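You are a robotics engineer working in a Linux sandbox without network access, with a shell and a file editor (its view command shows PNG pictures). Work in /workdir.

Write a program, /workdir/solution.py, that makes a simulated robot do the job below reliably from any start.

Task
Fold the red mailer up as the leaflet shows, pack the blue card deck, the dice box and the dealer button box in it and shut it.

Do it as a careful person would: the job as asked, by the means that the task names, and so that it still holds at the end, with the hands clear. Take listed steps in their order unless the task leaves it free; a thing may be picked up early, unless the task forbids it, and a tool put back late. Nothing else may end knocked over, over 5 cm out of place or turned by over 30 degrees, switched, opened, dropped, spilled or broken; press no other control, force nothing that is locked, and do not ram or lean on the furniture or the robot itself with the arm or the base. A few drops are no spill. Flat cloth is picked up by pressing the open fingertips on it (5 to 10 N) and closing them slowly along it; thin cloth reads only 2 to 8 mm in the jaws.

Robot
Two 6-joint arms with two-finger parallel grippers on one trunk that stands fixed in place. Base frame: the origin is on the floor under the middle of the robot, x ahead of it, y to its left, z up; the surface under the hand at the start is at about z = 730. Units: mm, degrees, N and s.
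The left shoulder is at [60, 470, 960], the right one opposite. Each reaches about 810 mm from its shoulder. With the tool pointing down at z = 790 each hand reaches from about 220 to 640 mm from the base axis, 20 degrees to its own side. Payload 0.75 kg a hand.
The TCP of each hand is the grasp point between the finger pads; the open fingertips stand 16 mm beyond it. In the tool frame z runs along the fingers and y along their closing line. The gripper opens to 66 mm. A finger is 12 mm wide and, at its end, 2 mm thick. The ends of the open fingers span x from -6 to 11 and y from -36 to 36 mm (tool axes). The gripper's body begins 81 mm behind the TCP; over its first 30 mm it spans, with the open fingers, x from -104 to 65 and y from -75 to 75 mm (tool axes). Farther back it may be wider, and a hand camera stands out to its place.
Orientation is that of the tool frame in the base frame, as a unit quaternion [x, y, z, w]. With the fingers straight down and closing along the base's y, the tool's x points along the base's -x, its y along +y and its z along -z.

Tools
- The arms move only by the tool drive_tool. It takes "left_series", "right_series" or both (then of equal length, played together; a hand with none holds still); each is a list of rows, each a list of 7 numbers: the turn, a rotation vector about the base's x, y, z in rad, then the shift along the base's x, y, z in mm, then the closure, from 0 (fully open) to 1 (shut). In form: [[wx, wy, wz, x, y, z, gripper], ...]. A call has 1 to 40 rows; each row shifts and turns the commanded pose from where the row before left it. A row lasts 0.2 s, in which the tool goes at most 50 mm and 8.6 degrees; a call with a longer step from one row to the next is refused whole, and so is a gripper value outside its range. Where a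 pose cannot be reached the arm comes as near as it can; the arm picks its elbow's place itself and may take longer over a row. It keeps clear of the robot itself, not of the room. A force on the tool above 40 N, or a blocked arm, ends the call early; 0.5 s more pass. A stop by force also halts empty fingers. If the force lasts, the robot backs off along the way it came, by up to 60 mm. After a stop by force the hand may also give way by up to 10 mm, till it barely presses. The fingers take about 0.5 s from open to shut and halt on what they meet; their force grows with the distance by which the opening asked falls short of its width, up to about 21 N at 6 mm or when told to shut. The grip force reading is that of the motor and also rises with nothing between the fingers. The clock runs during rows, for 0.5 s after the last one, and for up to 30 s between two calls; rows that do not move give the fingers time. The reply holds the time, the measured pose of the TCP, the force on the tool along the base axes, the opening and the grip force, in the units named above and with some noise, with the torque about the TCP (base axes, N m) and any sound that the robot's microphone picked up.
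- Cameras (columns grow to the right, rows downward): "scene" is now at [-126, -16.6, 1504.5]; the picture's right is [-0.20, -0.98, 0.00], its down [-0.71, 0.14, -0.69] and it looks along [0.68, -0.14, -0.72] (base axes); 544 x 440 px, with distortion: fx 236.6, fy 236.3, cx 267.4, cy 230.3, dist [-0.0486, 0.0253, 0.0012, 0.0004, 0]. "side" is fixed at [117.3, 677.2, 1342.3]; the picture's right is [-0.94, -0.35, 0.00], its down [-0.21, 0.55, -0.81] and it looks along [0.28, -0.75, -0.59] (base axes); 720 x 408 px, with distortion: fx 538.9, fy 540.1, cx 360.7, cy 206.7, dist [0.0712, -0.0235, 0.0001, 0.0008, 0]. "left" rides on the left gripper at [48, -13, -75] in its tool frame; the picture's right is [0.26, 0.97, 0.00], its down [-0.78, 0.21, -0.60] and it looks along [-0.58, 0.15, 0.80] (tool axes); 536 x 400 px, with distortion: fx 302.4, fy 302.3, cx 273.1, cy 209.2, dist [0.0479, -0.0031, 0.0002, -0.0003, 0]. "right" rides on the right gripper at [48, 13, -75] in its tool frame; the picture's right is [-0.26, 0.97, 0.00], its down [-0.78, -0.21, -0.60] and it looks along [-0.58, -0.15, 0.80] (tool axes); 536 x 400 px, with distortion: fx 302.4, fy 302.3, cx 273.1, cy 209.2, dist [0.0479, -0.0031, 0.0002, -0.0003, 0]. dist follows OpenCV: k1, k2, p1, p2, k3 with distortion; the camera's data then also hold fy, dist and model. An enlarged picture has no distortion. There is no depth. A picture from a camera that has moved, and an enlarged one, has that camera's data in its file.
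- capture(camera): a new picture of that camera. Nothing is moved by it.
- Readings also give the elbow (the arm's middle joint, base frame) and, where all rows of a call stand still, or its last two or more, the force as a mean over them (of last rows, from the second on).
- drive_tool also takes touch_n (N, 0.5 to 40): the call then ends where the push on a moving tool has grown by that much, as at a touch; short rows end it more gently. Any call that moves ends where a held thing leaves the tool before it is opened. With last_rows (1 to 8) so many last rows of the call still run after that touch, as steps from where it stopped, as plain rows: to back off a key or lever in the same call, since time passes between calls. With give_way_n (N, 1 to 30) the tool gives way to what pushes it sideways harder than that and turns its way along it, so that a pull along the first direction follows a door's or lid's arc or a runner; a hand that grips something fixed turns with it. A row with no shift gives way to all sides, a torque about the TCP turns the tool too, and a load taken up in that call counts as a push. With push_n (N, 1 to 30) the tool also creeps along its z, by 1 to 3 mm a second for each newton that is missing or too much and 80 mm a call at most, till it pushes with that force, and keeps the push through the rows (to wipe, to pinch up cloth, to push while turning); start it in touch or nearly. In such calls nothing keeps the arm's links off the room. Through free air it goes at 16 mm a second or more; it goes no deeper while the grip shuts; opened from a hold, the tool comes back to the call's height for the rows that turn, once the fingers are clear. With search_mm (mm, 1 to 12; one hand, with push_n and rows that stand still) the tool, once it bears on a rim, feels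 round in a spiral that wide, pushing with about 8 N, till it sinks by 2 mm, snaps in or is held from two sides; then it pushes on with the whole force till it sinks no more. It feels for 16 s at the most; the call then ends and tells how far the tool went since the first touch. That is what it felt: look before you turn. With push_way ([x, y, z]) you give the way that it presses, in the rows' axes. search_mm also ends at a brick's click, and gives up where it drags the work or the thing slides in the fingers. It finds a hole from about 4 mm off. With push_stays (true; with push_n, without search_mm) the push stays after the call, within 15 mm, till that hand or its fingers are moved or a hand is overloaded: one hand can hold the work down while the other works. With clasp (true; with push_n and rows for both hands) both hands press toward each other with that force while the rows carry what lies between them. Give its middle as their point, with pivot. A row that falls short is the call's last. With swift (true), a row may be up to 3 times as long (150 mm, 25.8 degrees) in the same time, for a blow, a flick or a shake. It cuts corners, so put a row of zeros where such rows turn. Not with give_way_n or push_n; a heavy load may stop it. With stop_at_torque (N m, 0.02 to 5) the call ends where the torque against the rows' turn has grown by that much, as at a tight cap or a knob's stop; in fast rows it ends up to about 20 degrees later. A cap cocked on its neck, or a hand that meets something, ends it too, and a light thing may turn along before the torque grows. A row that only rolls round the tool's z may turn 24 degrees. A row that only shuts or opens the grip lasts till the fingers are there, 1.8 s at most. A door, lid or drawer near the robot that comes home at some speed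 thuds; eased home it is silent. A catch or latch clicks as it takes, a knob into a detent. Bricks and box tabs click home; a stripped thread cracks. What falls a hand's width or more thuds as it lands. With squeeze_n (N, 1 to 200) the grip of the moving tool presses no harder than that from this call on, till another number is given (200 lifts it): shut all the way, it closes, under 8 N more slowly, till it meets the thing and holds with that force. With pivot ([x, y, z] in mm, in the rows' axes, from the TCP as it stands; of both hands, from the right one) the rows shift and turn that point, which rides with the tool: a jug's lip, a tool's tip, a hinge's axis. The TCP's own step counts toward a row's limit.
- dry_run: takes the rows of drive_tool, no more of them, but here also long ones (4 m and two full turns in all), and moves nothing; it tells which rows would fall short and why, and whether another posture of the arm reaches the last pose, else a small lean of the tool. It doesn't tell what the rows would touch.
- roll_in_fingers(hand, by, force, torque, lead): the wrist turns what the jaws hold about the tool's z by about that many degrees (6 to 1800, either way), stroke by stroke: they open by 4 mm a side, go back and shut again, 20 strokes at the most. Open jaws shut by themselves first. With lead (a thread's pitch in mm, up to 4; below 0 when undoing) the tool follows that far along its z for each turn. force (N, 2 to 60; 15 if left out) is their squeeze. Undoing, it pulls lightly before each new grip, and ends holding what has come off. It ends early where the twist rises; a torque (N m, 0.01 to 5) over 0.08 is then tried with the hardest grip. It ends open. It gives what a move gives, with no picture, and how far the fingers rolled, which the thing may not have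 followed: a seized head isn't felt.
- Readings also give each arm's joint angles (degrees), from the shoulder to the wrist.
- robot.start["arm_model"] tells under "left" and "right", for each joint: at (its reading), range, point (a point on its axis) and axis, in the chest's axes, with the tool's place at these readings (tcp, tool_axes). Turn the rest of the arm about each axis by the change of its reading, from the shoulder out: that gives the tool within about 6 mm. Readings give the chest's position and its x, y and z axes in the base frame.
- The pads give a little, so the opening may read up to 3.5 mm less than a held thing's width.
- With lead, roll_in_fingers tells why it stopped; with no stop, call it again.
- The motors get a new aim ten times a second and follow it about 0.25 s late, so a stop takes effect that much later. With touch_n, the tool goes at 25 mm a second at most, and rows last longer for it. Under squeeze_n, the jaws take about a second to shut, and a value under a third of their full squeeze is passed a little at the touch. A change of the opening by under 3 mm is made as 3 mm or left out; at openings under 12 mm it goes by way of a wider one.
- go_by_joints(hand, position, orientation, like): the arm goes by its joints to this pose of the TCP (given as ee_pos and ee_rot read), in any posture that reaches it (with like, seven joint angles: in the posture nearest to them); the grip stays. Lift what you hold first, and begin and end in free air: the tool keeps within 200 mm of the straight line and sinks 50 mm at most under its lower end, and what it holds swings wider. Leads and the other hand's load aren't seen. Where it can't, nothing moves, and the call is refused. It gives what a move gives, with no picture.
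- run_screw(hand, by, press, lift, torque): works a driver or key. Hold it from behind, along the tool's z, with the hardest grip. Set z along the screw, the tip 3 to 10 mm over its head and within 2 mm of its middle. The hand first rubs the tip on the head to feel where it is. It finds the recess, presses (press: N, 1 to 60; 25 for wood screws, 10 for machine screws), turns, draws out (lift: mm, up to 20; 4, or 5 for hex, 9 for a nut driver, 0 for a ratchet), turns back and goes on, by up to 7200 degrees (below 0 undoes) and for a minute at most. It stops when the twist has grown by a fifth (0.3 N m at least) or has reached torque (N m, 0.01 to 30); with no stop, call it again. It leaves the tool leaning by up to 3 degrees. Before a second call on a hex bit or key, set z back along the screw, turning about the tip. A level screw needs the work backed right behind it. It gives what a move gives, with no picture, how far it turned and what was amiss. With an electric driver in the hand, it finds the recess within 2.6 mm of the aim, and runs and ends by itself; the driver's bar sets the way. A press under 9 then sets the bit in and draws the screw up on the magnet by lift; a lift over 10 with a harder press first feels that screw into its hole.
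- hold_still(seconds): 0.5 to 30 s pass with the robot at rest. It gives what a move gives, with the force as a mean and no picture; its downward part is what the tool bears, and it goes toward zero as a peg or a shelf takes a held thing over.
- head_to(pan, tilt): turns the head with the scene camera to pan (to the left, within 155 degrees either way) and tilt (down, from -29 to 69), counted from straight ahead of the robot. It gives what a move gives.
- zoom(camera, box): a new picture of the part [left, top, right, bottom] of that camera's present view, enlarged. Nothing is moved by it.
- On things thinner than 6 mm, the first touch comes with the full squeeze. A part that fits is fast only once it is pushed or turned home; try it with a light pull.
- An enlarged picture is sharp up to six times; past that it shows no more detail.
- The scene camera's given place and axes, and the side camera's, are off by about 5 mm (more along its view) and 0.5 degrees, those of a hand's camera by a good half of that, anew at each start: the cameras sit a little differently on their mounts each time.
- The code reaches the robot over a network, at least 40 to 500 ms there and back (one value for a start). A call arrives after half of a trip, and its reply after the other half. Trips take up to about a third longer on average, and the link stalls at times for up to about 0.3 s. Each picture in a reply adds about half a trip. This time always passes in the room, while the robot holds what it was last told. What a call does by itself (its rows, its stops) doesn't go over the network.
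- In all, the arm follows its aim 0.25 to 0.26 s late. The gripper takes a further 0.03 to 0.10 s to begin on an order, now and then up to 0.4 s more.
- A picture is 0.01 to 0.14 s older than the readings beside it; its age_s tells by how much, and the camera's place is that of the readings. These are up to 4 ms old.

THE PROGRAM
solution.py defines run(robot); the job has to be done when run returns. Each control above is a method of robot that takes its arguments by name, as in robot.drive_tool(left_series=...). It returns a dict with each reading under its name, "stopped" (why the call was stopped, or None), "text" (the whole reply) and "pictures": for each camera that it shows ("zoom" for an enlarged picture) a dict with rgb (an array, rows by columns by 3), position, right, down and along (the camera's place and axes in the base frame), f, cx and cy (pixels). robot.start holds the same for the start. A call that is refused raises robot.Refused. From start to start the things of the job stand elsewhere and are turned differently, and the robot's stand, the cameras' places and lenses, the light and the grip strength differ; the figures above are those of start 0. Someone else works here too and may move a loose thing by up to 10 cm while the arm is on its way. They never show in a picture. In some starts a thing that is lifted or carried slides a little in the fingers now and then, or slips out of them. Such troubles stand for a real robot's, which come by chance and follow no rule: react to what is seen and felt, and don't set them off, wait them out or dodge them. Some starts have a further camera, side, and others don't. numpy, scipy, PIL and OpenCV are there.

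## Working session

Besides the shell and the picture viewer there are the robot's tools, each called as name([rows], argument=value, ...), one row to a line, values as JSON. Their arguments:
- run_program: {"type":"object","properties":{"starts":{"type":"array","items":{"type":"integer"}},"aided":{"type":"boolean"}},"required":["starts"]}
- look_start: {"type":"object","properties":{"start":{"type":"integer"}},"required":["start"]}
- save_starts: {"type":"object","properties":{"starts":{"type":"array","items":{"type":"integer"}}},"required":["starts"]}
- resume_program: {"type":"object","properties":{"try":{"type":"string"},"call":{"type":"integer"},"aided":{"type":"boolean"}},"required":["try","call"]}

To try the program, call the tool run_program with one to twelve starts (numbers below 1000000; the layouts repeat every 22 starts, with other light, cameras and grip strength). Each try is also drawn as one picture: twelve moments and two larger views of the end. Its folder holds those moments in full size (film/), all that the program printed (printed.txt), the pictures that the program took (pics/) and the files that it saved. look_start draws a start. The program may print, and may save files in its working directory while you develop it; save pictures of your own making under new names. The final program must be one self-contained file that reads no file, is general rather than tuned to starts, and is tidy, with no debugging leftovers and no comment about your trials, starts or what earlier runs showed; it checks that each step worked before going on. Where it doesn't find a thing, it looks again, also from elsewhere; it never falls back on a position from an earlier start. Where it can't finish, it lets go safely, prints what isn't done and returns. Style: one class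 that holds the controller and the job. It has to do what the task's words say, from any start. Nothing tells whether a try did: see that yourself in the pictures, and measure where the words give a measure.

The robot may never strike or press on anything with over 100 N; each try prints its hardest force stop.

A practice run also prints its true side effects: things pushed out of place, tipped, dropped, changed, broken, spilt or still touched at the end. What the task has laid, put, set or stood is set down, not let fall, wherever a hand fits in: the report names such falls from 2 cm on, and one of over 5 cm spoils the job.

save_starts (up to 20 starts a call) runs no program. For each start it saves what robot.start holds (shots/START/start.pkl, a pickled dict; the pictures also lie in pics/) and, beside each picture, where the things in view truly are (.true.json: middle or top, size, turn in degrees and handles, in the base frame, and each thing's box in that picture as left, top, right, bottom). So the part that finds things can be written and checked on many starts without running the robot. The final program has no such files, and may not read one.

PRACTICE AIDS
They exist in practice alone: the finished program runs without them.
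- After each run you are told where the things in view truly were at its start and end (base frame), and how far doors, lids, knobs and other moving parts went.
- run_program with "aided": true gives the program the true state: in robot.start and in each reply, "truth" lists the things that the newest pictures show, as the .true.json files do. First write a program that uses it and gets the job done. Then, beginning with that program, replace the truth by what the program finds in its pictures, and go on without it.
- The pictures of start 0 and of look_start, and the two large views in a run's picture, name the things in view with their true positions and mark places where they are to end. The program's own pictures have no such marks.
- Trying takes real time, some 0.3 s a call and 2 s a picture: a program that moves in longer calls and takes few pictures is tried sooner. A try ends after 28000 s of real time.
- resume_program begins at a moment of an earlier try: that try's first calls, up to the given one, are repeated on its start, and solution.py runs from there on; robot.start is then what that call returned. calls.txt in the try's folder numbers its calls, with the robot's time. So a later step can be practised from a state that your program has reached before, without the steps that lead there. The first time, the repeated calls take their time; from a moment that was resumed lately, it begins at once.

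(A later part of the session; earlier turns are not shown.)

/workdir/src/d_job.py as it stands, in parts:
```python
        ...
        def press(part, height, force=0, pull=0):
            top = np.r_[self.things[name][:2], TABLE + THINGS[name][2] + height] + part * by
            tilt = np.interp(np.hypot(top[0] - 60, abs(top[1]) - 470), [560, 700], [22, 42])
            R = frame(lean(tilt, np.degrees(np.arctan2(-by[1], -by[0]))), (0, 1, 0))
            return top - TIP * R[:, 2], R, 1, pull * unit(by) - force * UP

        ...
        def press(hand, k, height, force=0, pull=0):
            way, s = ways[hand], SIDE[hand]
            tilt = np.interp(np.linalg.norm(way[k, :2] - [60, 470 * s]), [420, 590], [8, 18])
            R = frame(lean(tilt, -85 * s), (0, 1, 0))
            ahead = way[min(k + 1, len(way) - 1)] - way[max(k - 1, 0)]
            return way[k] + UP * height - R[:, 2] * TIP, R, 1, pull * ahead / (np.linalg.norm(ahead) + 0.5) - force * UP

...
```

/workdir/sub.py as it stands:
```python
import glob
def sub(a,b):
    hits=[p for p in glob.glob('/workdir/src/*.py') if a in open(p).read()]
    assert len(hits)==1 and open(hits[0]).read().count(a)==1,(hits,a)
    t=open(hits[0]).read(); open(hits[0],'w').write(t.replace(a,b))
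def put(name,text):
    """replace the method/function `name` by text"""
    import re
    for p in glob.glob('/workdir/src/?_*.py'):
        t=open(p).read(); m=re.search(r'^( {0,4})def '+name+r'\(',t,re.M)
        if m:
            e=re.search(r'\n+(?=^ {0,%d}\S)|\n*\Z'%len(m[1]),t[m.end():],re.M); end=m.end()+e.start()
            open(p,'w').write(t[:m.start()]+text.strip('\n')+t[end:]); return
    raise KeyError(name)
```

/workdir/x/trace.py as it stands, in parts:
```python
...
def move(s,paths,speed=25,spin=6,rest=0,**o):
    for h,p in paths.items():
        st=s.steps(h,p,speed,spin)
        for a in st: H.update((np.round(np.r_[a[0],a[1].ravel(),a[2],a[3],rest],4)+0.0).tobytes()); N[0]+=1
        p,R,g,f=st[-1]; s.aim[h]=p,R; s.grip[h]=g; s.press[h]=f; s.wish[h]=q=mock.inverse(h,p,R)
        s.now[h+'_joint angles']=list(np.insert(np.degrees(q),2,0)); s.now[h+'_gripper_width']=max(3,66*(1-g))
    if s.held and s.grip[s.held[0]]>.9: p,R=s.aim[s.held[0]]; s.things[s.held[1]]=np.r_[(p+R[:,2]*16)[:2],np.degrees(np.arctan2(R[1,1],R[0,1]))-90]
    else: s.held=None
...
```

```bash
cd /workdir && grep -n "def " src/d_job.py && cat x/near.py
```

```text
4:    def grasp_bearing(self, name, place):
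6:        def gap(tips, other):
11:        def cost(bearing):
17:    def grasp_pose(self, place, height, grip, short=0, force=0):
25:    def holds(self, hand, name):
28:    def grasp(self, name, hand, place, rest, wide):
30:        def over(height, grip):
42:    def drag(self, name, hand, by):
44:        def press(part, height, force=0, pull=0):
55:    def way_into_reach(self, hand, place):
64:    def pick(self, name, hand):
83:    def carry(self, name, hand, path, tolerance=6, speed=20):
90:    def set_aside(self, name):
114:    def slide_track(self, goal, count):
116:        def extent(heading):
123:    def press_ways(self, track):
137:    def slide(self, ways):
139:        def press(hand, k, height, force=0, pull=0):
153:    def is_at(self, goal, within=20, turned=8):
157:    def turn_blank(self):
175:    def carry_box(self, goal):
177:        def wall(angle, height, grip):
194:    def square_up(self):
def experiment(s):
    name, hand = 'dealer button box', 'right'
    for spot in ((232, -350, 20), (225, -470, -30)):
        s.find_thing(name); s.slant = 0
        assert s.pick(name, hand)
        p, R = s.aim[hand]; s.slant = -22; slot = np.array(spot, float)
        s.goto({hand: [(p + 16 * UP, R, 1, 0), s.grasp_pose(slot, 36, 1)]})
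        s.move({hand: [s.grasp_pose(slot, 2, 1)]}, speed=6, rest=1)
        s.exits[hand] = [s.grasp_pose(slot, 3, 0)] * 3 + [s.grasp_pose(slot, 60, 0)]
        s.release(hand); s.say('== placed', spot)
        s.persist(partial(s.set_aside, name))
```

```bash
cd /workdir && cat src/d_job.py
```

```text
    # ---- Handling the things

    def grasp_bearing(self, name, place):
        """Of the ways to take a thing across its width, the one with the least turn that leaves the fingers room."""
        def gap(tips, other):
            at = self.things[other]
            off = np.abs((tips - at[:2]) @ rot_z(np.radians(at[2]))[:2, :2])
            return (off - np.divide(THINGS[other][:2], 2)).max(1).min()

        def cost(bearing):
            tips = place[:2] + np.outer((34, -34), rot_z(np.radians(bearing))[:2, 1])
            return abs(bearing) + 20 * max(0, 12 - min(gap(tips, other) for other in self.things if other != name))

        return min(wrap(place[2] + np.array([0, symmetry(name)]), 180), key=cost)

    def grasp_pose(self, place, height, grip, short=0, force=0):
        """The waypoint with the fingertips round a thing at `place` (x, y, bearing), `height` over the table.

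        The fingers lean along the thing where the arm's reach or the lid call for that."""
        M = rot_z(np.radians(place[2]))
        R = M @ frame(lean(self.slant, 0), (0, 1, 0))
        return np.array([*place[:2], TABLE + height]) - M[:, 0] * short - R[:, 2] * TIP, R, grip, force

    def holds(self, hand, name):
        return -5 < self.width(hand) - THINGS[name][1] < 2

    def grasp(self, name, hand, place, rest, wide):
        """From just over a thing that lies `rest` above the table, grips and lifts it; tells if it is held."""
        def over(height, grip):
            return self.grasp_pose(place, rest + height, grip)

        self.goto({hand: [over(27, wide)]}, 1.5, speed=8)
        self.move({hand: [over(4, wide)]}, speed=6)
        if self.miss(hand)[2] > 6:
            return False
        self.exits[hand] = [over(4, 1)] + [over(4, wide)] * 3 + [over(45, wide)]
        self.move({hand: [over(4, 1)]}, rest=3)
        self.move({hand: [over(20, 1)]}, speed=8)
        return self.holds(hand, name)

    def drag(self, name, hand, by):
        """Presses on a thing's top with the shut fingertips, which trail behind the hand, and drags it."""
        def press(part, height, force=0, pull=0):
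            top = np.r_[self.things[name][:2], TABLE + THINGS[name][2] + height] + part * by
            tilt = np.interp(np.hypot(top[0] - 60, abs(top[1]) - 470), [560, 700], [22, 42])
            R = frame(lean(tilt, np.degrees(np.arctan2(-by[1], -by[0]))), (0, 1, 0))
            return top - TIP * R[:, 2], R, 1, pull * unit(by) - force * UP

        self.goto({hand: [press(1, 80), press(0, 20)]}, 4)
        self.move({hand: [press(0, 3), press(0, 2, 10)]}, speed=5)
        self.move({hand: [press(part, 2, 10, 5) for part in np.linspace(0, 1, 4)[1:]]}, speed=8, rest=1)
        self.exits[hand] = [press(1, 3), press(1, 50)]

    def way_into_reach(self, hand, place):
        """The shift that a thing needs if it lies too far for the arm or too near the plate; else None."""
        p, R, _, _ = self.grasp_pose(place, 4, 1)
        inward = np.array([60, 470 * SIDE[hand], 960]) - (p - HAND * R[:, 2])
        if np.linalg.norm(inward) > 585:
            return unit(inward * [1, 1, 0]) * (np.linalg.norm(inward) - 560)
        if place[0] < 265:
            return np.array([290 - place[0], 0, 0])

    def pick(self, name, hand):
        """Takes a thing from the table, looking at it on the way down; tells if it is held."""
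        wide = closure_round(name, 22)
        place = np.r_[self.things[name][:2], self.grasp_bearing(name, self.things[name])]
        shift = self.way_into_reach(hand, place)
        if shift is not None:
            self.drag(name, hand, shift)
            return False
        for height, span, tolerance in ((105, 25, 5), (42, 10, 2)):
            self.goto({hand: [self.grasp_pose(place, height, wide, height * np.radians(self.slant + 14))]}, tolerance)
            seen = match_thing(self.capture(hand), name, np.r_[place[:2], TABLE + THINGS[name][2]], span)
            if seen is None:
                return False
            off = np.r_[seen[:2] - place[:2], wrap(seen[2] - place[2], symmetry(name))]
            if np.abs(off).max() > span:
                return False
            place = place + off
        return self.grasp(name, hand, place, 0, wide)

    def carry(self, name, hand, path, tolerance=6, speed=20):
        """Moves a held thing; if it has slipped out, the attempt ends."""
        self.goto({hand: path}, tolerance, speed=speed)
        if not self.holds(hand, name):
            self.exits[hand] = [(self.aim[hand][0] + 20 * UP, self.aim[hand][1], None, 0)]
            raise InterruptedError

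    def set_aside(self, name):
        """Sets a thing down out of the way of the folding."""
        for other in THINGS:
            if other == name or other not in self.things:
                self.find_thing(other)
        x, y, _ = self.things[name]
        if x > 505 and not -310 < y < 360:
            return True
        hand = 'left' if y > 0 else 'right'
        self.slant = np.interp(np.hypot(x - 60, abs(y) - 470), [430, 520], [0, 16])
        if self.pick(name, hand):
            others = [place[:2] for other, place in self.things.items() if other != name]
            slots = [np.array([540, SIDE[hand] * y, 0]) for y in range(400 if hand == 'left' else 345, 580, 20)]
            slot = max(slots, key=lambda slot: min(100, *(np.linalg.norm(slot[:2] - other) for other in others)))
            p, R = self.aim[hand]
            self.exits[hand] = [self.grasp_pose(slot, *step) for step in ((36, 1), (4, 1), *[(4, 0)] * 3, (45, 0))]
            self.carry(name, hand, [(p + 16 * UP, R, 1, 0), self.exits[hand][0]])
            self.move({hand: [self.grasp_pose(slot, 4, 1)]}, speed=6, rest=1)
            del self.exits[hand][:2]
        self.release(hand)
        return False

    # ---- Moving the mailer

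    def slide_track(self, goal, count):
        """Poses that lead the blank to the goal and keep its far edge off the leaflet."""
        def extent(heading):
            return (EDGE_AT @ rot_z(np.radians(heading))[0]).max()
        track = np.linspace(self.state[:3], goal, count)
        limit = np.maximum(FAR_LIMIT, self.state[0] + extent(self.state[2]) - 3 * np.arange(count))
        track[:, 0] = np.minimum(track[:, 0], limit - [extent(heading) for heading in track[:, 2]])
        return track

    def press_ways(self, track):
        """For each hand, the way of a spot on the blank that it can follow all along the track, or None."""
        inland = cv2.erode(AREAS.max(0), np.ones((41, 41), 'u1'))
        spots = np.array([(u, v, 0) for u in range(-100, 300, 20) for v in range(-210, 211, 20)
                          if inland[v + 320, u + 320] and not (abs(u) < 70 and 75 < abs(v) < 108)])
        ways = np.array([spots @ rot_z(np.radians(a)).T + [x, y, TABLE] for x, y, a in track])
        fits = [(ways[..., 0] > 243).all(0) & (np.linalg.norm(ways[..., :2] - [60, 470 * s], axis=2) < 590).all(0)
                for s in SIDE.values()]
        apart = (ways[:, :, None, 1] - ways[:, None, :, 1]).min(0)
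        cost = np.linalg.norm((spots[:, None] + spots) / 2 - [60, 0, 0], axis=2) + 2 * np.abs(apart - 200)
        cost[~(fits[0][:, None] & fits[1] & (apart > 145))] = np.inf
        if cost.min() < np.inf:
            return {h: ways[:, k] for h, k in zip(SIDE, np.unravel_index(cost.argmin(), cost.shape))}

    def slide(self, ways):
        """Both hands press on the flat blank with their shut fingertips and lead it along their ways."""
        def press(hand, k, height, force=0, pull=0):
            way, s = ways[hand], SIDE[hand]
            tilt = np.interp(np.linalg.norm(way[k, :2] - [60, 470 * s]), [420, 590], [8, 18])
            R = frame(lean(tilt, -85 * s), (0, 1, 0))
            ahead = way[min(k + 1, len(way) - 1)] - way[max(k - 1, 0)]
            return way[k] + UP * height - R[:, 2] * TIP, R, 1, pull * ahead / (np.linalg.norm(ahead) + 0.5) - force * UP

        unmoved = self.hover({h: [press(h, 0, 80), press(h, 0, 15)] for h in SIDE})
        if unmoved:
            self.move({h: [press(h, 0, 4), press(h, 0, 3, 18)] for h in SIDE}, speed=5)
            self.move({h: [press(h, k, 3, 18, 6) for k in range(1, len(ways[h]))] for h in SIDE}, speed=50, rest=1)
        self.release(*SIDE)
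        return unmoved

    def is_at(self, goal, within=20, turned=8):
        off = np.abs(goal - self.state[:3])
        return off[:2].max() < within and off[2] < turned

    def turn_blank(self):
        """Turns the blank so that its front wall faces the right hand and its lid the left."""
        self.look()
        if self.is_at(CROSSWISE, 14, 7):
            return True
        off = CROSSWISE - self.state[:3]
        off += np.clip(off, -5, 5) * [1, 1, 1.6]
        for farthest, most in ((250, 60), (250, 40), (120, 40), (120, 20), (120, 0), (50, 0)):
            step = np.r_[off[:2] * min(1, farthest / np.linalg.norm(off[:2])), np.clip(off[2], -most, most)]
            count = int((np.linalg.norm(step[:2]) + 2.5 * abs(step[2])) / 8) + 3
            track = self.slide_track(self.state[:3] + step, count)
            ways = self.press_ways(track)
            if ways:
                if self.slide(ways):
                    self.state[:3] += (track[-1] - self.state[:3]) * 0.85
                return False
        raise RuntimeError('the blank lies out of reach')

    def carry_box(self, goal):
        """Leads the mailer to the goal by its front wall."""
        def wall(angle, height, grip):
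            return self.on('front', {'front': angle}, (-59 - height, -25, 0), (1, 0, 0), (0, 0, -1), grip)

        if self.hover({'right': [wall(85, 105, 0.3)]}):
            angle = max(self.angle('front'), 68)
            self.goto({'right': [wall(angle, 85, 0.3)]})
            self.move({'right': [wall(angle, 42, 0.3)]}, speed=12)
            self.move({'right': [wall(angle, 42, 1)]}, rest=3)
            start, path = self.state[:3].copy(), []
            for t in np.linspace(0, 1, 9)[1:]:
                self.state[:3] = start + (goal - start) * t
                path.append(wall(angle + (90 - angle) * t, 42, 1))
            self.exits['right'] = [wall(88, 42, 0.4)] * 3 + [wall(88, 100, 0.4)]
            self.move({'right': path}, speed=10, spin=4, rest=1)
            self.expect({'front': 86})
        self.release('right')

    def square_up(self):
        """Turns the mailer back so that its front wall faces the robot."""
        self.look()
        if self.is_at(SQUARE, 12, 5):
            return True
        self.carry_box(SQUARE)
        return False
```

```bash
cd /workdir && cat src/b_motion.py
```

```text
class Packer:
    """Drives the two arms, keeps track of the mailer and does the job."""

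    def __init__(self, robot):
        self.robot = robot
        self.now = robot.start
        self.errors = {'left': np.zeros(21), 'right': np.zeros(21), 'scene': np.zeros(6)}
        self.press = {h: np.zeros(3) for h in SIDE}
        self.grip = {h: 1 - self.width(h) / OPENING for h in SIDE}
        self.command, self.aim, self.wish, self.way = {}, {}, {}, {}
        for h in SIDE:
            self.resync(h)
        self.scene = self.leaflet = None
        self.state = np.zeros(3 + len(CREASES))
        self.slack = np.full(len(CREASES), 0.3)
        self.things = {}
        self.clicks = 0
        self.exits = {}
        self.slant = 0
        self.attempt = 0

    # ---- Moving the arms

    def joints(self, hand):
        return np.radians(np.delete(self.now[hand + '_joint angles'], 2))

    def width(self, hand):
        return self.now[hand + '_gripper_width']

    def pose(self, hand):
        return bent(hand, self.joints(hand), self.errors[hand])

    def resync(self, hand):
        """Takes up the arm's command anew from its readings; unless it rests on the work, the arm has sagged."""
        q = self.joints(hand)
        self.command[hand] = forward(hand, q + (self.press[hand][2] > -12) * SAG * weight_torque(hand, q))
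        self.aim[hand], self.wish[hand], self.way[hand] = self.pose(hand), q, np.zeros(6)
        self.press[hand] = np.zeros(3)

    def steps(self, hand, path, speed, spin):
        """Cuts a path of waypoints into steps of one row each."""
        (p, R), g, f = self.aim[hand], self.grip[hand], self.press[hand]
        out = []
        for p1, R1, g1, f1 in path:
            g1 = g if g1 is None else g1
            f1 = -f1 * UP if np.isscalar(f1) else np.asarray(f1, float)
            q, q1 = inverse(hand, p, R), inverse(hand, p1, R1)
            w = turn_of(R1 @ R.T)
            by_joints = np.degrees(np.linalg.norm(w)) > 35 or abs(q1[5] - q[5]) > np.pi
            swing = np.degrees(max(np.linalg.norm(w), by_joints * abs(q1[5] - q[5]) * 1.2))
            n = int(np.ceil(max(np.linalg.norm(p1 - p) / speed, swing / spin, np.linalg.norm(f1 - f) / 5, 1)))
            for k in np.arange(1, n + 1) / n:
                Rk = forward(hand, q + (q1 - q) * k)[1] if by_joints else turn(w * k) @ R
                out.append((p + (p1 - p) * k, Rk, g1, f + (f1 - f) * k))
            p, R, g, f = p1, R1, g1, f1
        return out

    def rows(self, hand, steps):
        """Rows that bring the true tool to the steps, making up for the joints' errors, sag, friction and give."""
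        rows, errors = [], self.errors[hand]
        for p, R, g, f in steps:
            q = inverse(hand, p - errors[12:15], R)
            load = weight_torque(hand, q)
            _, _, at, axes = chain(hand, q)
            push = np.cross(axes, p + R[:, 2] * TIP - at) @ f / 1000
            q = q - errors[:6] + errors[6:12] * load
            self.way[hand] = np.clip(self.way[hand] + (q - self.wish[hand]) / np.radians(0.1), -1, 1)
            goal_p, goal_R = forward(hand, q + SAG * load + PLAY * self.way[hand] + GIVE * push)
            last_p, last_R = self.command[hand]
            w, d = turn_of(goal_R @ last_R.T), goal_p - last_p
            w, d = w / max(1, np.linalg.norm(w) / 0.149), d / max(1, np.linalg.norm(d) / 49.5)
            rows.append([float(x) for x in (*w, *d, np.clip(g, 0, 1))])
            self.command[hand] = last_p + d, turn(w) @ last_R
            self.wish[hand], self.aim[hand], self.grip[hand], self.press[hand] = q, (p, R), g, f
        return rows

    def move(self, paths, speed=25, spin=6, rest=0, **options):
        """Plays a path for each hand in `paths`. A stop by force or a refusal raises InterruptedError."""
        steps = {h: self.steps(h, path, speed, spin) for h, path in paths.items()}
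        n = max(len(s) for s in steps.values()) + rest
        for i in range(0, n, 40):
            series = {h + '_series': self.rows(h, (s + s[-1:] * n)[i:min(n, i + 40)]) for h, s in steps.items()}
            try:
                self.now = self.robot.drive_tool(**series, **options)
            except self.robot.Refused as reason:
                for h in steps:
                    self.resync(h)
                raise InterruptedError from reason
            text, stopped = self.now['text'], self.now['stopped']
            self.clicks += text.count('click')
            ahead = {h: steps.get(h, [])[i:] or [(*self.aim[h], None, self.press[h])] for h in SIDE}
            for h in SIDE:
                if stopped or h in steps and 'out of reach' in text:
                    self.resync(h)
            if stopped and 'held thing' in text:
                return self.move({h: self.remaining(h, ahead[h]) for h in SIDE}, speed, spin, rest, **options)
            if stopped:
                raise InterruptedError

    def remaining(self, hand, steps):
        """The steps from the one nearest to the tool on."""
        return steps[np.argmin([np.linalg.norm(step[0] - self.aim[hand][0]) for step in steps]):]

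    def learn(self, hand):
        """Folds what the joints missed in free air into the command."""
        miss = np.clip(self.joints(hand) - self.wish[hand], -0.02, 0.02)
        self.command[hand] = forward(hand, inverse(hand, *self.command[hand]) + miss * np.abs(self.way[hand]))
        self.wish[hand] = self.wish[hand] + miss

    def miss(self, hand):
        return self.pose(hand)[0] - self.aim[hand][0]

    def goto(self, paths, tolerance=3.0, tries=2, **options):
        """A move through free air that is corrected till it ends within the tolerance."""
        for _ in range(tries + 1):
            self.move(paths, **options)
            for h in paths:
                self.learn(h)
            paths = {h: [(*self.aim[h], None, 0)] for h in paths if np.linalg.norm(self.miss(h)) > tolerance}
            options = {'rest': 1}
            if not paths:
                break

    def point(self, uvw):
        """A point given in the mailer's axes, in the base frame."""
        return rot_z(np.radians(self.state[2])) @ np.asarray(uvw, float) + [*self.state[:2], TABLE]

    def local(self, point):
        return (point - self.point((0, 0, 0))) @ rot_z(np.radians(self.state[2]))

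    def at(self, uvw, fingers, closing, grip=1, finger=0, force=0):
        """The waypoint with a fingertip at uvw: that on the tool's side `finger` (1 or -1), or their middle (0).

        All is in the mailer's axes; a force that is a plain number presses down."""
        M = rot_z(np.radians(self.state[2]))
        R = M @ frame(fingers, closing)
        force = force if np.isscalar(force) else M @ np.asarray(force, float)
        return self.point(uvw) - R @ [0, finger * OPENING / 2 * (1 - grip), TIP], R, grip, force

    def on(self, panel, angles, point, fingers, closing, grip=1, finger=0, force=0):
        """Like `at`, but with place and directions in the axes of a panel, folded with these angles."""
        R, p = fold(self.angles(angles))[panel]
        return self.at(R @ point + p, R @ fingers, R @ closing, grip, finger, force)

    def tip(self, hand, finger=0):
        """Where that fingertip truly is, in the mailer's axes."""
        p, R = self.pose(hand)
        return self.local(p + R @ [0, finger * self.width(hand) / 2, TIP])

    def retire(self, *hands, out=400, ahead=300):
        """Takes the hands up and aside, out of the head camera's way."""
        paths = {}
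        for h in hands:
            p, R = self.aim[h]
            aside = np.array([ahead, SIDE[h] * out, 930.0])
            paths[h] = [(np.array([*p[:2], max(p[2], 880)]), R, None, 0), (aside, frame(-UP, (0, 1, 0)), None, 0)]
        self.move(paths, speed=35, spin=8)
        for h in hands:
            if np.linalg.norm(self.miss(h)) > 13:
                self.resync(h)

    def release(self, *hands):
        """Takes the hands off the work, by the way out noted for them or else backward, and retires them."""
        for h in hands:
            p, R = self.aim[h]
            self.move({h: self.exits.pop(h, None) or [(p - 50 * R[:, 2], R, None, 0)]}, speed=14, squeeze_n=200)
        self.retire(*hands)
```

```bash
cd /workdir && ls | head -60; ls -d runs/078* tries/078* 2>/dev/null; f=$(find . -maxdepth 3 -path '*078*' -name printed.txt | head -1); echo $f; grep -n "==" $f; tail -60 $f | cut -c1-220
```

```text
ba.py
core.py
dev.py
fin.py
kin.py
lg.py
mk.py
mock.py
mont.py
off.py
old
pics
rs.sh
runs
shots
solution.py
src
start0
sub.py
vis0.py
x
xp.py
runs/078_start114
./runs/078_start114/printed.txt
```

```bash
cd /workdir && wc runs/078_start114/printed.txt; ls runs/078_start114; cat src/dev_tail.py | head -60; cat lg.py; cat xp.py
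```

```text
0 0 0 runs/078_start114/printed.txt
calls.txt
film
film.png
log.pkl
pics
printed.txt
say.txt
solution.py


# ======== development only
import pickle, time, sys, traceback
np.set_printoptions(precision=1, suppress=True, linewidth=220)
SHORT = [''.join(w[0].upper() for w in c.split()) if ' ' in c else {'front':'F','back':'B','lid':'LID','tuck':'TK'}[c] for c in CREASES]
def truth_state(T):
    x = np.full(19, np.nan)
    for t in T or []:
        if t['name'] == 'red mailer': x[:3] = *t['centre'][:2], wrap(t['yaw'] + 90)
        elif 'now' in t and t['name'].startswith('red mailer'):
            n = t['name'][11:].replace('tuck flap', 'tuck').replace(' lid wing', ' wing').replace(' wall top', ' top').replace(' wall', '')
            x[3 + CREASES.index(n)] = t['now']
    return x
class Spy:
    def __init__(s, robot, job):
        s.r, s.job, s.start, s.Refused, s.calls, s.truth, s.pics = robot, job, robot.start, robot.Refused, 0, robot.start.get('truth'), 0
    def call(s, name, **k):
        s.calls += 1
        try: r = getattr(s.r, name)(**k)
        except s.Refused as e:
            s.job.say('  !! refused', name, str(e)[:200]); raise
        s.truth = r.get('truth', s.truth)
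        if name == 'drive_tool':
            extra = [l for l in r['text'].split('\n') if l.strip() and not l.startswith(('clock', 'left_', 'right_', 'chest', 'head pan', 'stops so far')) and 'joints allow' not in l]
            if extra: s.job.say('  !!', s.calls, sys._getframe(4).f_code.co_name, sys._getframe(4).f_lineno, str(extra)[:260])
        return r
    def drive_tool(s, **k): return s.call('drive_tool', **k)
    def capture(s, **k): return s.call('capture', **k)
    def zoom(s, **k): return s.call('zoom', **k)
    def head_to(s, **k): return s.call('head_to', **k)
    def hold_still(s, **k): return s.call('hold_still', **k)
class Dev(Packer):
    def __init__(s, robot):
        s.log, s.t0 = [], time.time()
        super().__init__(Spy(robot, s))
    def say(s, *a): print(*a, file=open('say.txt', 'a'))
    def snapshot(s, full=False): return pickle.dumps({k: v for k, v in s.__dict__.items() if k not in ('robot', 'now', 'log', 't0') and (full or k != 'leaflet')})
    def view(s, camera, picture):
        s.log.append(('view', s.robot.calls, camera, dict(picture, rgb=cv2.imencode('.png', picture['rgb'][..., ::-1])[1]), s.snapshot(), {k: v for k, v in s.now.items() if k not in ('pictures', 'truth', 'arm_model')}, s.robot.truth))
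        return super().view(camera, picture)
    def move(s, paths, *a, **k):
        try: return super().move(paths, *a, **k)
        finally: s.note(paths)
    def note(s, paths):
        x = truth_state(s.robot.truth)
        f = sys._getframe(2); f = [g for g in (f, f.f_back, f.f_back.f_back) if g.f_code.co_name not in ('goto', 'hover')][0]
        s.log.append(('move', s.robot.calls, f.f_code.co_name, f.f_lineno, s.now['clock'], x, s.state.copy(), {h: (s.tip(h), s.miss(h) @ rot_z(np.radians(s.state[2])), np.array(s.now[h + '_wrist_force']), s.width(h), np.degrees(s.joints(h)), h in paths) for h in SIDE}, {t['name']: (s.local(np.array(t['centre'])), t['yaw'], t['tilt']) for t in s.robot.truth or [] if t['name'] in THINGS}))
    def show(s, tag):
        x = truth_state(s.robot.truth); d = s.state - x
        s.say(f'{s.robot.calls:4d} t{s.now["clock"]:.0f} {tag}', s.state[:3], 'err', d[:3], ' '.join(f'{n}={a:.0f}' + (f'({e:+.0f})' if abs(e) > 2.5 else '') for n, a, e in zip(SHORT, s.state[3:], d[3:]) if abs(a) > 1 or abs(e) > 2.5))
    def settle(s, *a):
        r = super().settle(*a); s.shares = getattr(s, 'shares', []) + [round(float(r[1]), 2)]; return r
    def look(s, *a, **k):
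        s.shares = []
        try: return super().look(*a, **k)
        finally: s.show(f'look {sys._getframe(1).f_code.co_name} {s.shares}')
    def sighting(s, v):
        r = super().sighting(v)
        if not r: s.say('no sighting', v['camera'], s.robot.calls)
"""lg.py RUN FIRST LAST [creases]"""
from off import *
a,b=int(sys.argv[2]),int(sys.argv[3]); want=sys.argv[4].split(',') if len(sys.argv)>4 else None
I=lambda v:','.join(f'{x:.0f}' for x in v); last=None; box=None
for l in load(sys.argv[1]):
    if l[0]!='move': continue
    x=l[5]; last=x.copy() if last is None else last
    if a<=l[1]<=b:
        o=f'{l[1]} {l[2]}'
        if np.isfinite(x[0]) and (box is None or np.abs(x[:3]-box).max()>1.5): o+=f' box {I(x[:3])}'; box=x[:3]
        o+=' '+' '.join(f'{n}={v:.0f}' for n,v,w in zip(SHORT,x[3:],last[3:]) if np.isfinite(v) and ((n in want) if want else not abs(v-w)<2))
        for h,(tip,miss,F,w,q,moved) in l[7].items():
            if moved: o+=f' | {h[0]} {I(tip)} m {I(miss)} F {I(F@rot_z(np.radians(l[6][2])))} w{w:.0f}'
        if len(l)>8 and len(sys.argv)>5: o+=''.join(f' [{n[:4]} {I(p)} y{y:.0f} t{t}]' for n,(p,y,t) in l[8].items() if n.startswith(sys.argv[5]))
        print(o)
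    last=np.where(np.isfinite(x),x,last)
"""xp.py RUN STAGE FILE : dev build resumed at a stage, with FILE's experiment(s) run instead of the plan"""
import sys,subprocess
subprocess.run(['python','mk.py',*sys.argv[1:3]])
open('solution.py','a').write('\n'+open(sys.argv[3]).read()+'''
def run(robot):
    s = Dev(robot); first, s.robot.calls, blob = RESUME; s.__dict__.update(pickle.loads(blob))
    try: experiment(s)
    except Exception: s.say(traceback.format_exc()[-700:])
    pickle.dump(s.log, open('log.pkl', 'wb'))
''')
```

```bash
cd /workdir && cat runs/078_start114/say.txt | cut -c1-200 | head -40; python lg.py 078_start114 75 400 F deal | grep -E "drag" | head -24 | cut -c1-200
```

```text
76 found dealer button box [ 317.2 -310.6   23. ] ([305.0, -308.0, 738.0], 23.0, 0)
  !! 88 goto 597 ['stopped in row 5 (right hand): the held thing left the tool; the commanded pose is now the measured one']
== placed (232, -350, 20)
94 found dealer button box [ 285.6 -325.8   22. ] ([273.0, -323.0, 738.0], 21.0, 0)
101 found dealer button box [ 350.2 -271.8   22. ] ([338.0, -269.0, 738.0], 22.0, 0)
115 found dealer button box [ 542. -442.    0.] ([528.0, -442.0, 738.0], -1.0, 0)
116 found dealer button box [ 542. -442.    0.] ([528.0, -442.0, 738.0], -1.0, 0)
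== placed (225, -470, -30)
134 found dealer button box [ 220.9 -470.2  330. ] ([210.0, -467.0, 738.0], -30.0, 0)
144 found dealer button box [ 220.9 -470.3  151. ] ([210.0, -467.0, 738.0], -30.0, 0)
154 found dealer button box [ 220.9 -470.3  151. ] ([210.0, -467.0, 738.0], -30.0, 0)
164 found dealer button box [ 220.9 -470.3  151. ] ([210.0, -467.0, 738.0], -30.0, 0)
174 found dealer button box [ 220.9 -470.2  151. ] ([210.0, -467.0, 738.0], -30.0, 0)
184 found dealer button box [ 220.9 -470.2  151. ] ([210.0, -467.0, 738.0], -30.0, 0)
194 found dealer button box [ 220.9 -470.3  151. ] ([210.0, -467.0, 738.0], -30.0, 0)
204 found dealer button box [ 220.9 -470.3  151. ] ([210.0, -467.0, 738.0], -30.0, 0)
214 found dealer button box [ 220.9 -470.3  151. ] ([210.0, -467.0, 738.0], -30.0, 0)
220 found dealer button box [ 298.1 -468.6  151. ] ([285.0, -466.0, 738.0], -30.0, 0)
Traceback (most recent call last):
  File "solution.py", line 1862, in run
    try: experiment(s)
         ~~~~~~~~~~^^^
  File "solution.py", line 1858, in experiment
    s.persist(partial(s.set_aside, name))
    ~~~~~~~~~^^^^^^^^^^^^^^^^^^^^^^^^^^^^
  File "solution.py", line 1832, in persist
    return super().persist(later)
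           ~~~~~~~~~~~~~~~^^^^^^^
  File "solution.py", line 1735, in persist
    raise RuntimeError('no attempt worked')
RuntimeError: no attempt worked

135 drag  | r 79,-415,35 m -2,-0,-2 F 2,0,3 w0 [deal 69,-415,8 y-30 t0]
136 drag  | r 79,-415,18 m -2,-1,-1 F -5,-1,4 w0 [deal 69,-415,8 y-30 t0]
137 drag  | r 152,-389,15 m 6,2,-3 F -6,-2,3 w0 [deal 69,-415,8 y-30 t0]
145 drag  | r 81,-412,36 m 1,2,-1 F 1,-0,3 w0 [deal 69,-415,8 y-30 t0]
146 drag  | r 81,-417,17 m 0,-2,-2 F -0,1,4 w0 [deal 69,-415,8 y-30 t0]
147 drag  | r 152,-392,18 m 6,-1,-1 F -6,-1,3 w0 [deal 69,-415,8 y-30 t0]
155 drag  | r 82,-414,39 m 1,0,2 F 2,1,4 w0 [deal 69,-415,8 y-30 t0]
156 drag  | r 78,-415,16 m -2,-0,-3 F -0,-1,4 w0 [deal 69,-415,8 y-30 t0]
157 drag  | r 149,-389,16 m 3,2,-3 F -6,-1,3 w0 [deal 69,-415,8 y-30 t0]
165 drag  | r 80,-415,35 m -1,-0,-2 F 1,2,4 w0 [deal 69,-415,8 y-30 t0]
166 drag  | r 81,-415,17 m -0,-0,-2 F -5,-1,4 w0 [deal 69,-415,8 y-30 t0]
167 drag  | r 151,-389,17 m 5,2,-2 F -6,-2,2 w0 [deal 69,-415,8 y-30 t0]
175 drag  | r 82,-413,38 m 1,2,1 F 1,1,4 w0 [deal 69,-415,8 y-30 t0]
176 drag  | r 79,-416,15 m -2,-2,-4 F -0,1,4 w0 [deal 69,-415,8 y-30 t0]
177 drag  | r 149,-392,15 m 3,-1,-4 F -6,-3,3 w0 [deal 69,-415,8 y-30 t0]
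185 drag  | r 79,-417,35 m -2,-3,-2 F 2,1,3 w0 [deal 69,-415,8 y-30 t0]
186 drag F=0 | r 81,-413,18 m 0,2,-1 F -5,-3,4 w0 [deal 69,-415,8 y-30 t0]
187 drag  | r 151,-387,17 m 5,4,-2 F -7,-1,2 w0 [deal 69,-415,8 y-30 t0]
195 drag  | r 81,-414,40 m 0,1,3 F 3,-1,3 w0 [deal 69,-415,8 y-30 t0]
196 drag  | r 80,-414,17 m -0,0,-2 F -0,0,4 w0 [deal 69,-415,8 y-30 t0]
197 drag  | r 153,-387,15 m 7,4,-4 F -6,-2,1 w0 [deal 69,-415,8 y-30 t0]
205 drag  | r 82,-412,37 m 1,2,-0 F 2,-0,3 w0 [deal 69,-415,8 y-30 t0]
206 drag  | r 79,-416,16 m -1,-2,-3 F -2,1,3 w0 [deal 69,-415,8 y-30 t0]
207 drag  | r 152,-391,15 m 6,-0,-4 F -7,-2,2 w0 [deal 69,-415,8 y-30 t0]
```

```bash
cd /workdir && python - <<'E'
from sub import *
sub("""        self.move({hand: [press(0, 3), press(0, 2, 10)]}, speed=5)
        self.move({hand: [press(part, 2, 10, 5) for part in np.linspace(0, 1, 4)[1:]]}, speed=8, rest=1)""",
"""        self.move({hand: [press(0, 3), press(0, -5, 10)]}, speed=5)
        self.move({hand: [press(part, -5, 10, 5) for part in np.linspace(0, 1, 4)[1:]]}, speed=8, rest=1)""")
E
python xp.py 077_start114 3 x/near.py; cat src/z_end.py
```

```text
call 75 clock 154.8

    # ---- The job

    def plan(self):
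        """The steps. Each looks at how things stand, tells if it is done, and if not, makes one attempt."""
        return [('finding the mailer', self.calibrate),
                *((f'setting the {name} aside', partial(self.set_aside, name)) for name in THINGS),
                ('turning the blank', self.turn_blank),
                ('the front wall', self.fold_front),
                ('the back wall', self.fold_back),
                ('turning the mailer back', self.square_up),
                ('the ears', self.fold_ears),
                *((f'the {hand} wall', partial(self.roll_side, hand)) for hand in ('right', 'left')),
                *((f'packing the {name}', partial(self.pack, name)) for name in THINGS),
                ('the wings and the tuck flap', self.fold_flaps),
                ('shutting the lid', self.shut_lid)]

    def let_go(self):
        """Takes both hands off the work, last of all one that holds it."""
        for hand in sorted(SIDE, key=lambda hand: hand in self.exits):
            for _ in range(3):
                try:
                    self.release(hand)
                    break
                except InterruptedError:
                    continue

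    def persist(self, step):
        """Repeats a step till it finds itself done; after a stop, the hands let go first."""
        for self.attempt in range(10):
            try:
                if step():
                    return
            except InterruptedError:
                self.let_go()
        raise RuntimeError('no attempt worked')

    def work(self):
        plan = self.plan()
        for k, (_, step) in enumerate(plan):
            try:
                self.persist(step)
            except (RuntimeError, np.linalg.LinAlgError, self.robot.Refused) as trouble:
                self.let_go()
                print(f'Stopped: {trouble}. Not done: ' + ', '.join(name for name, _ in plan[k:]) + '.')
                return
        print('The mailer is folded, packed and shut.')


def run(robot):
    Packer(robot).work()
```

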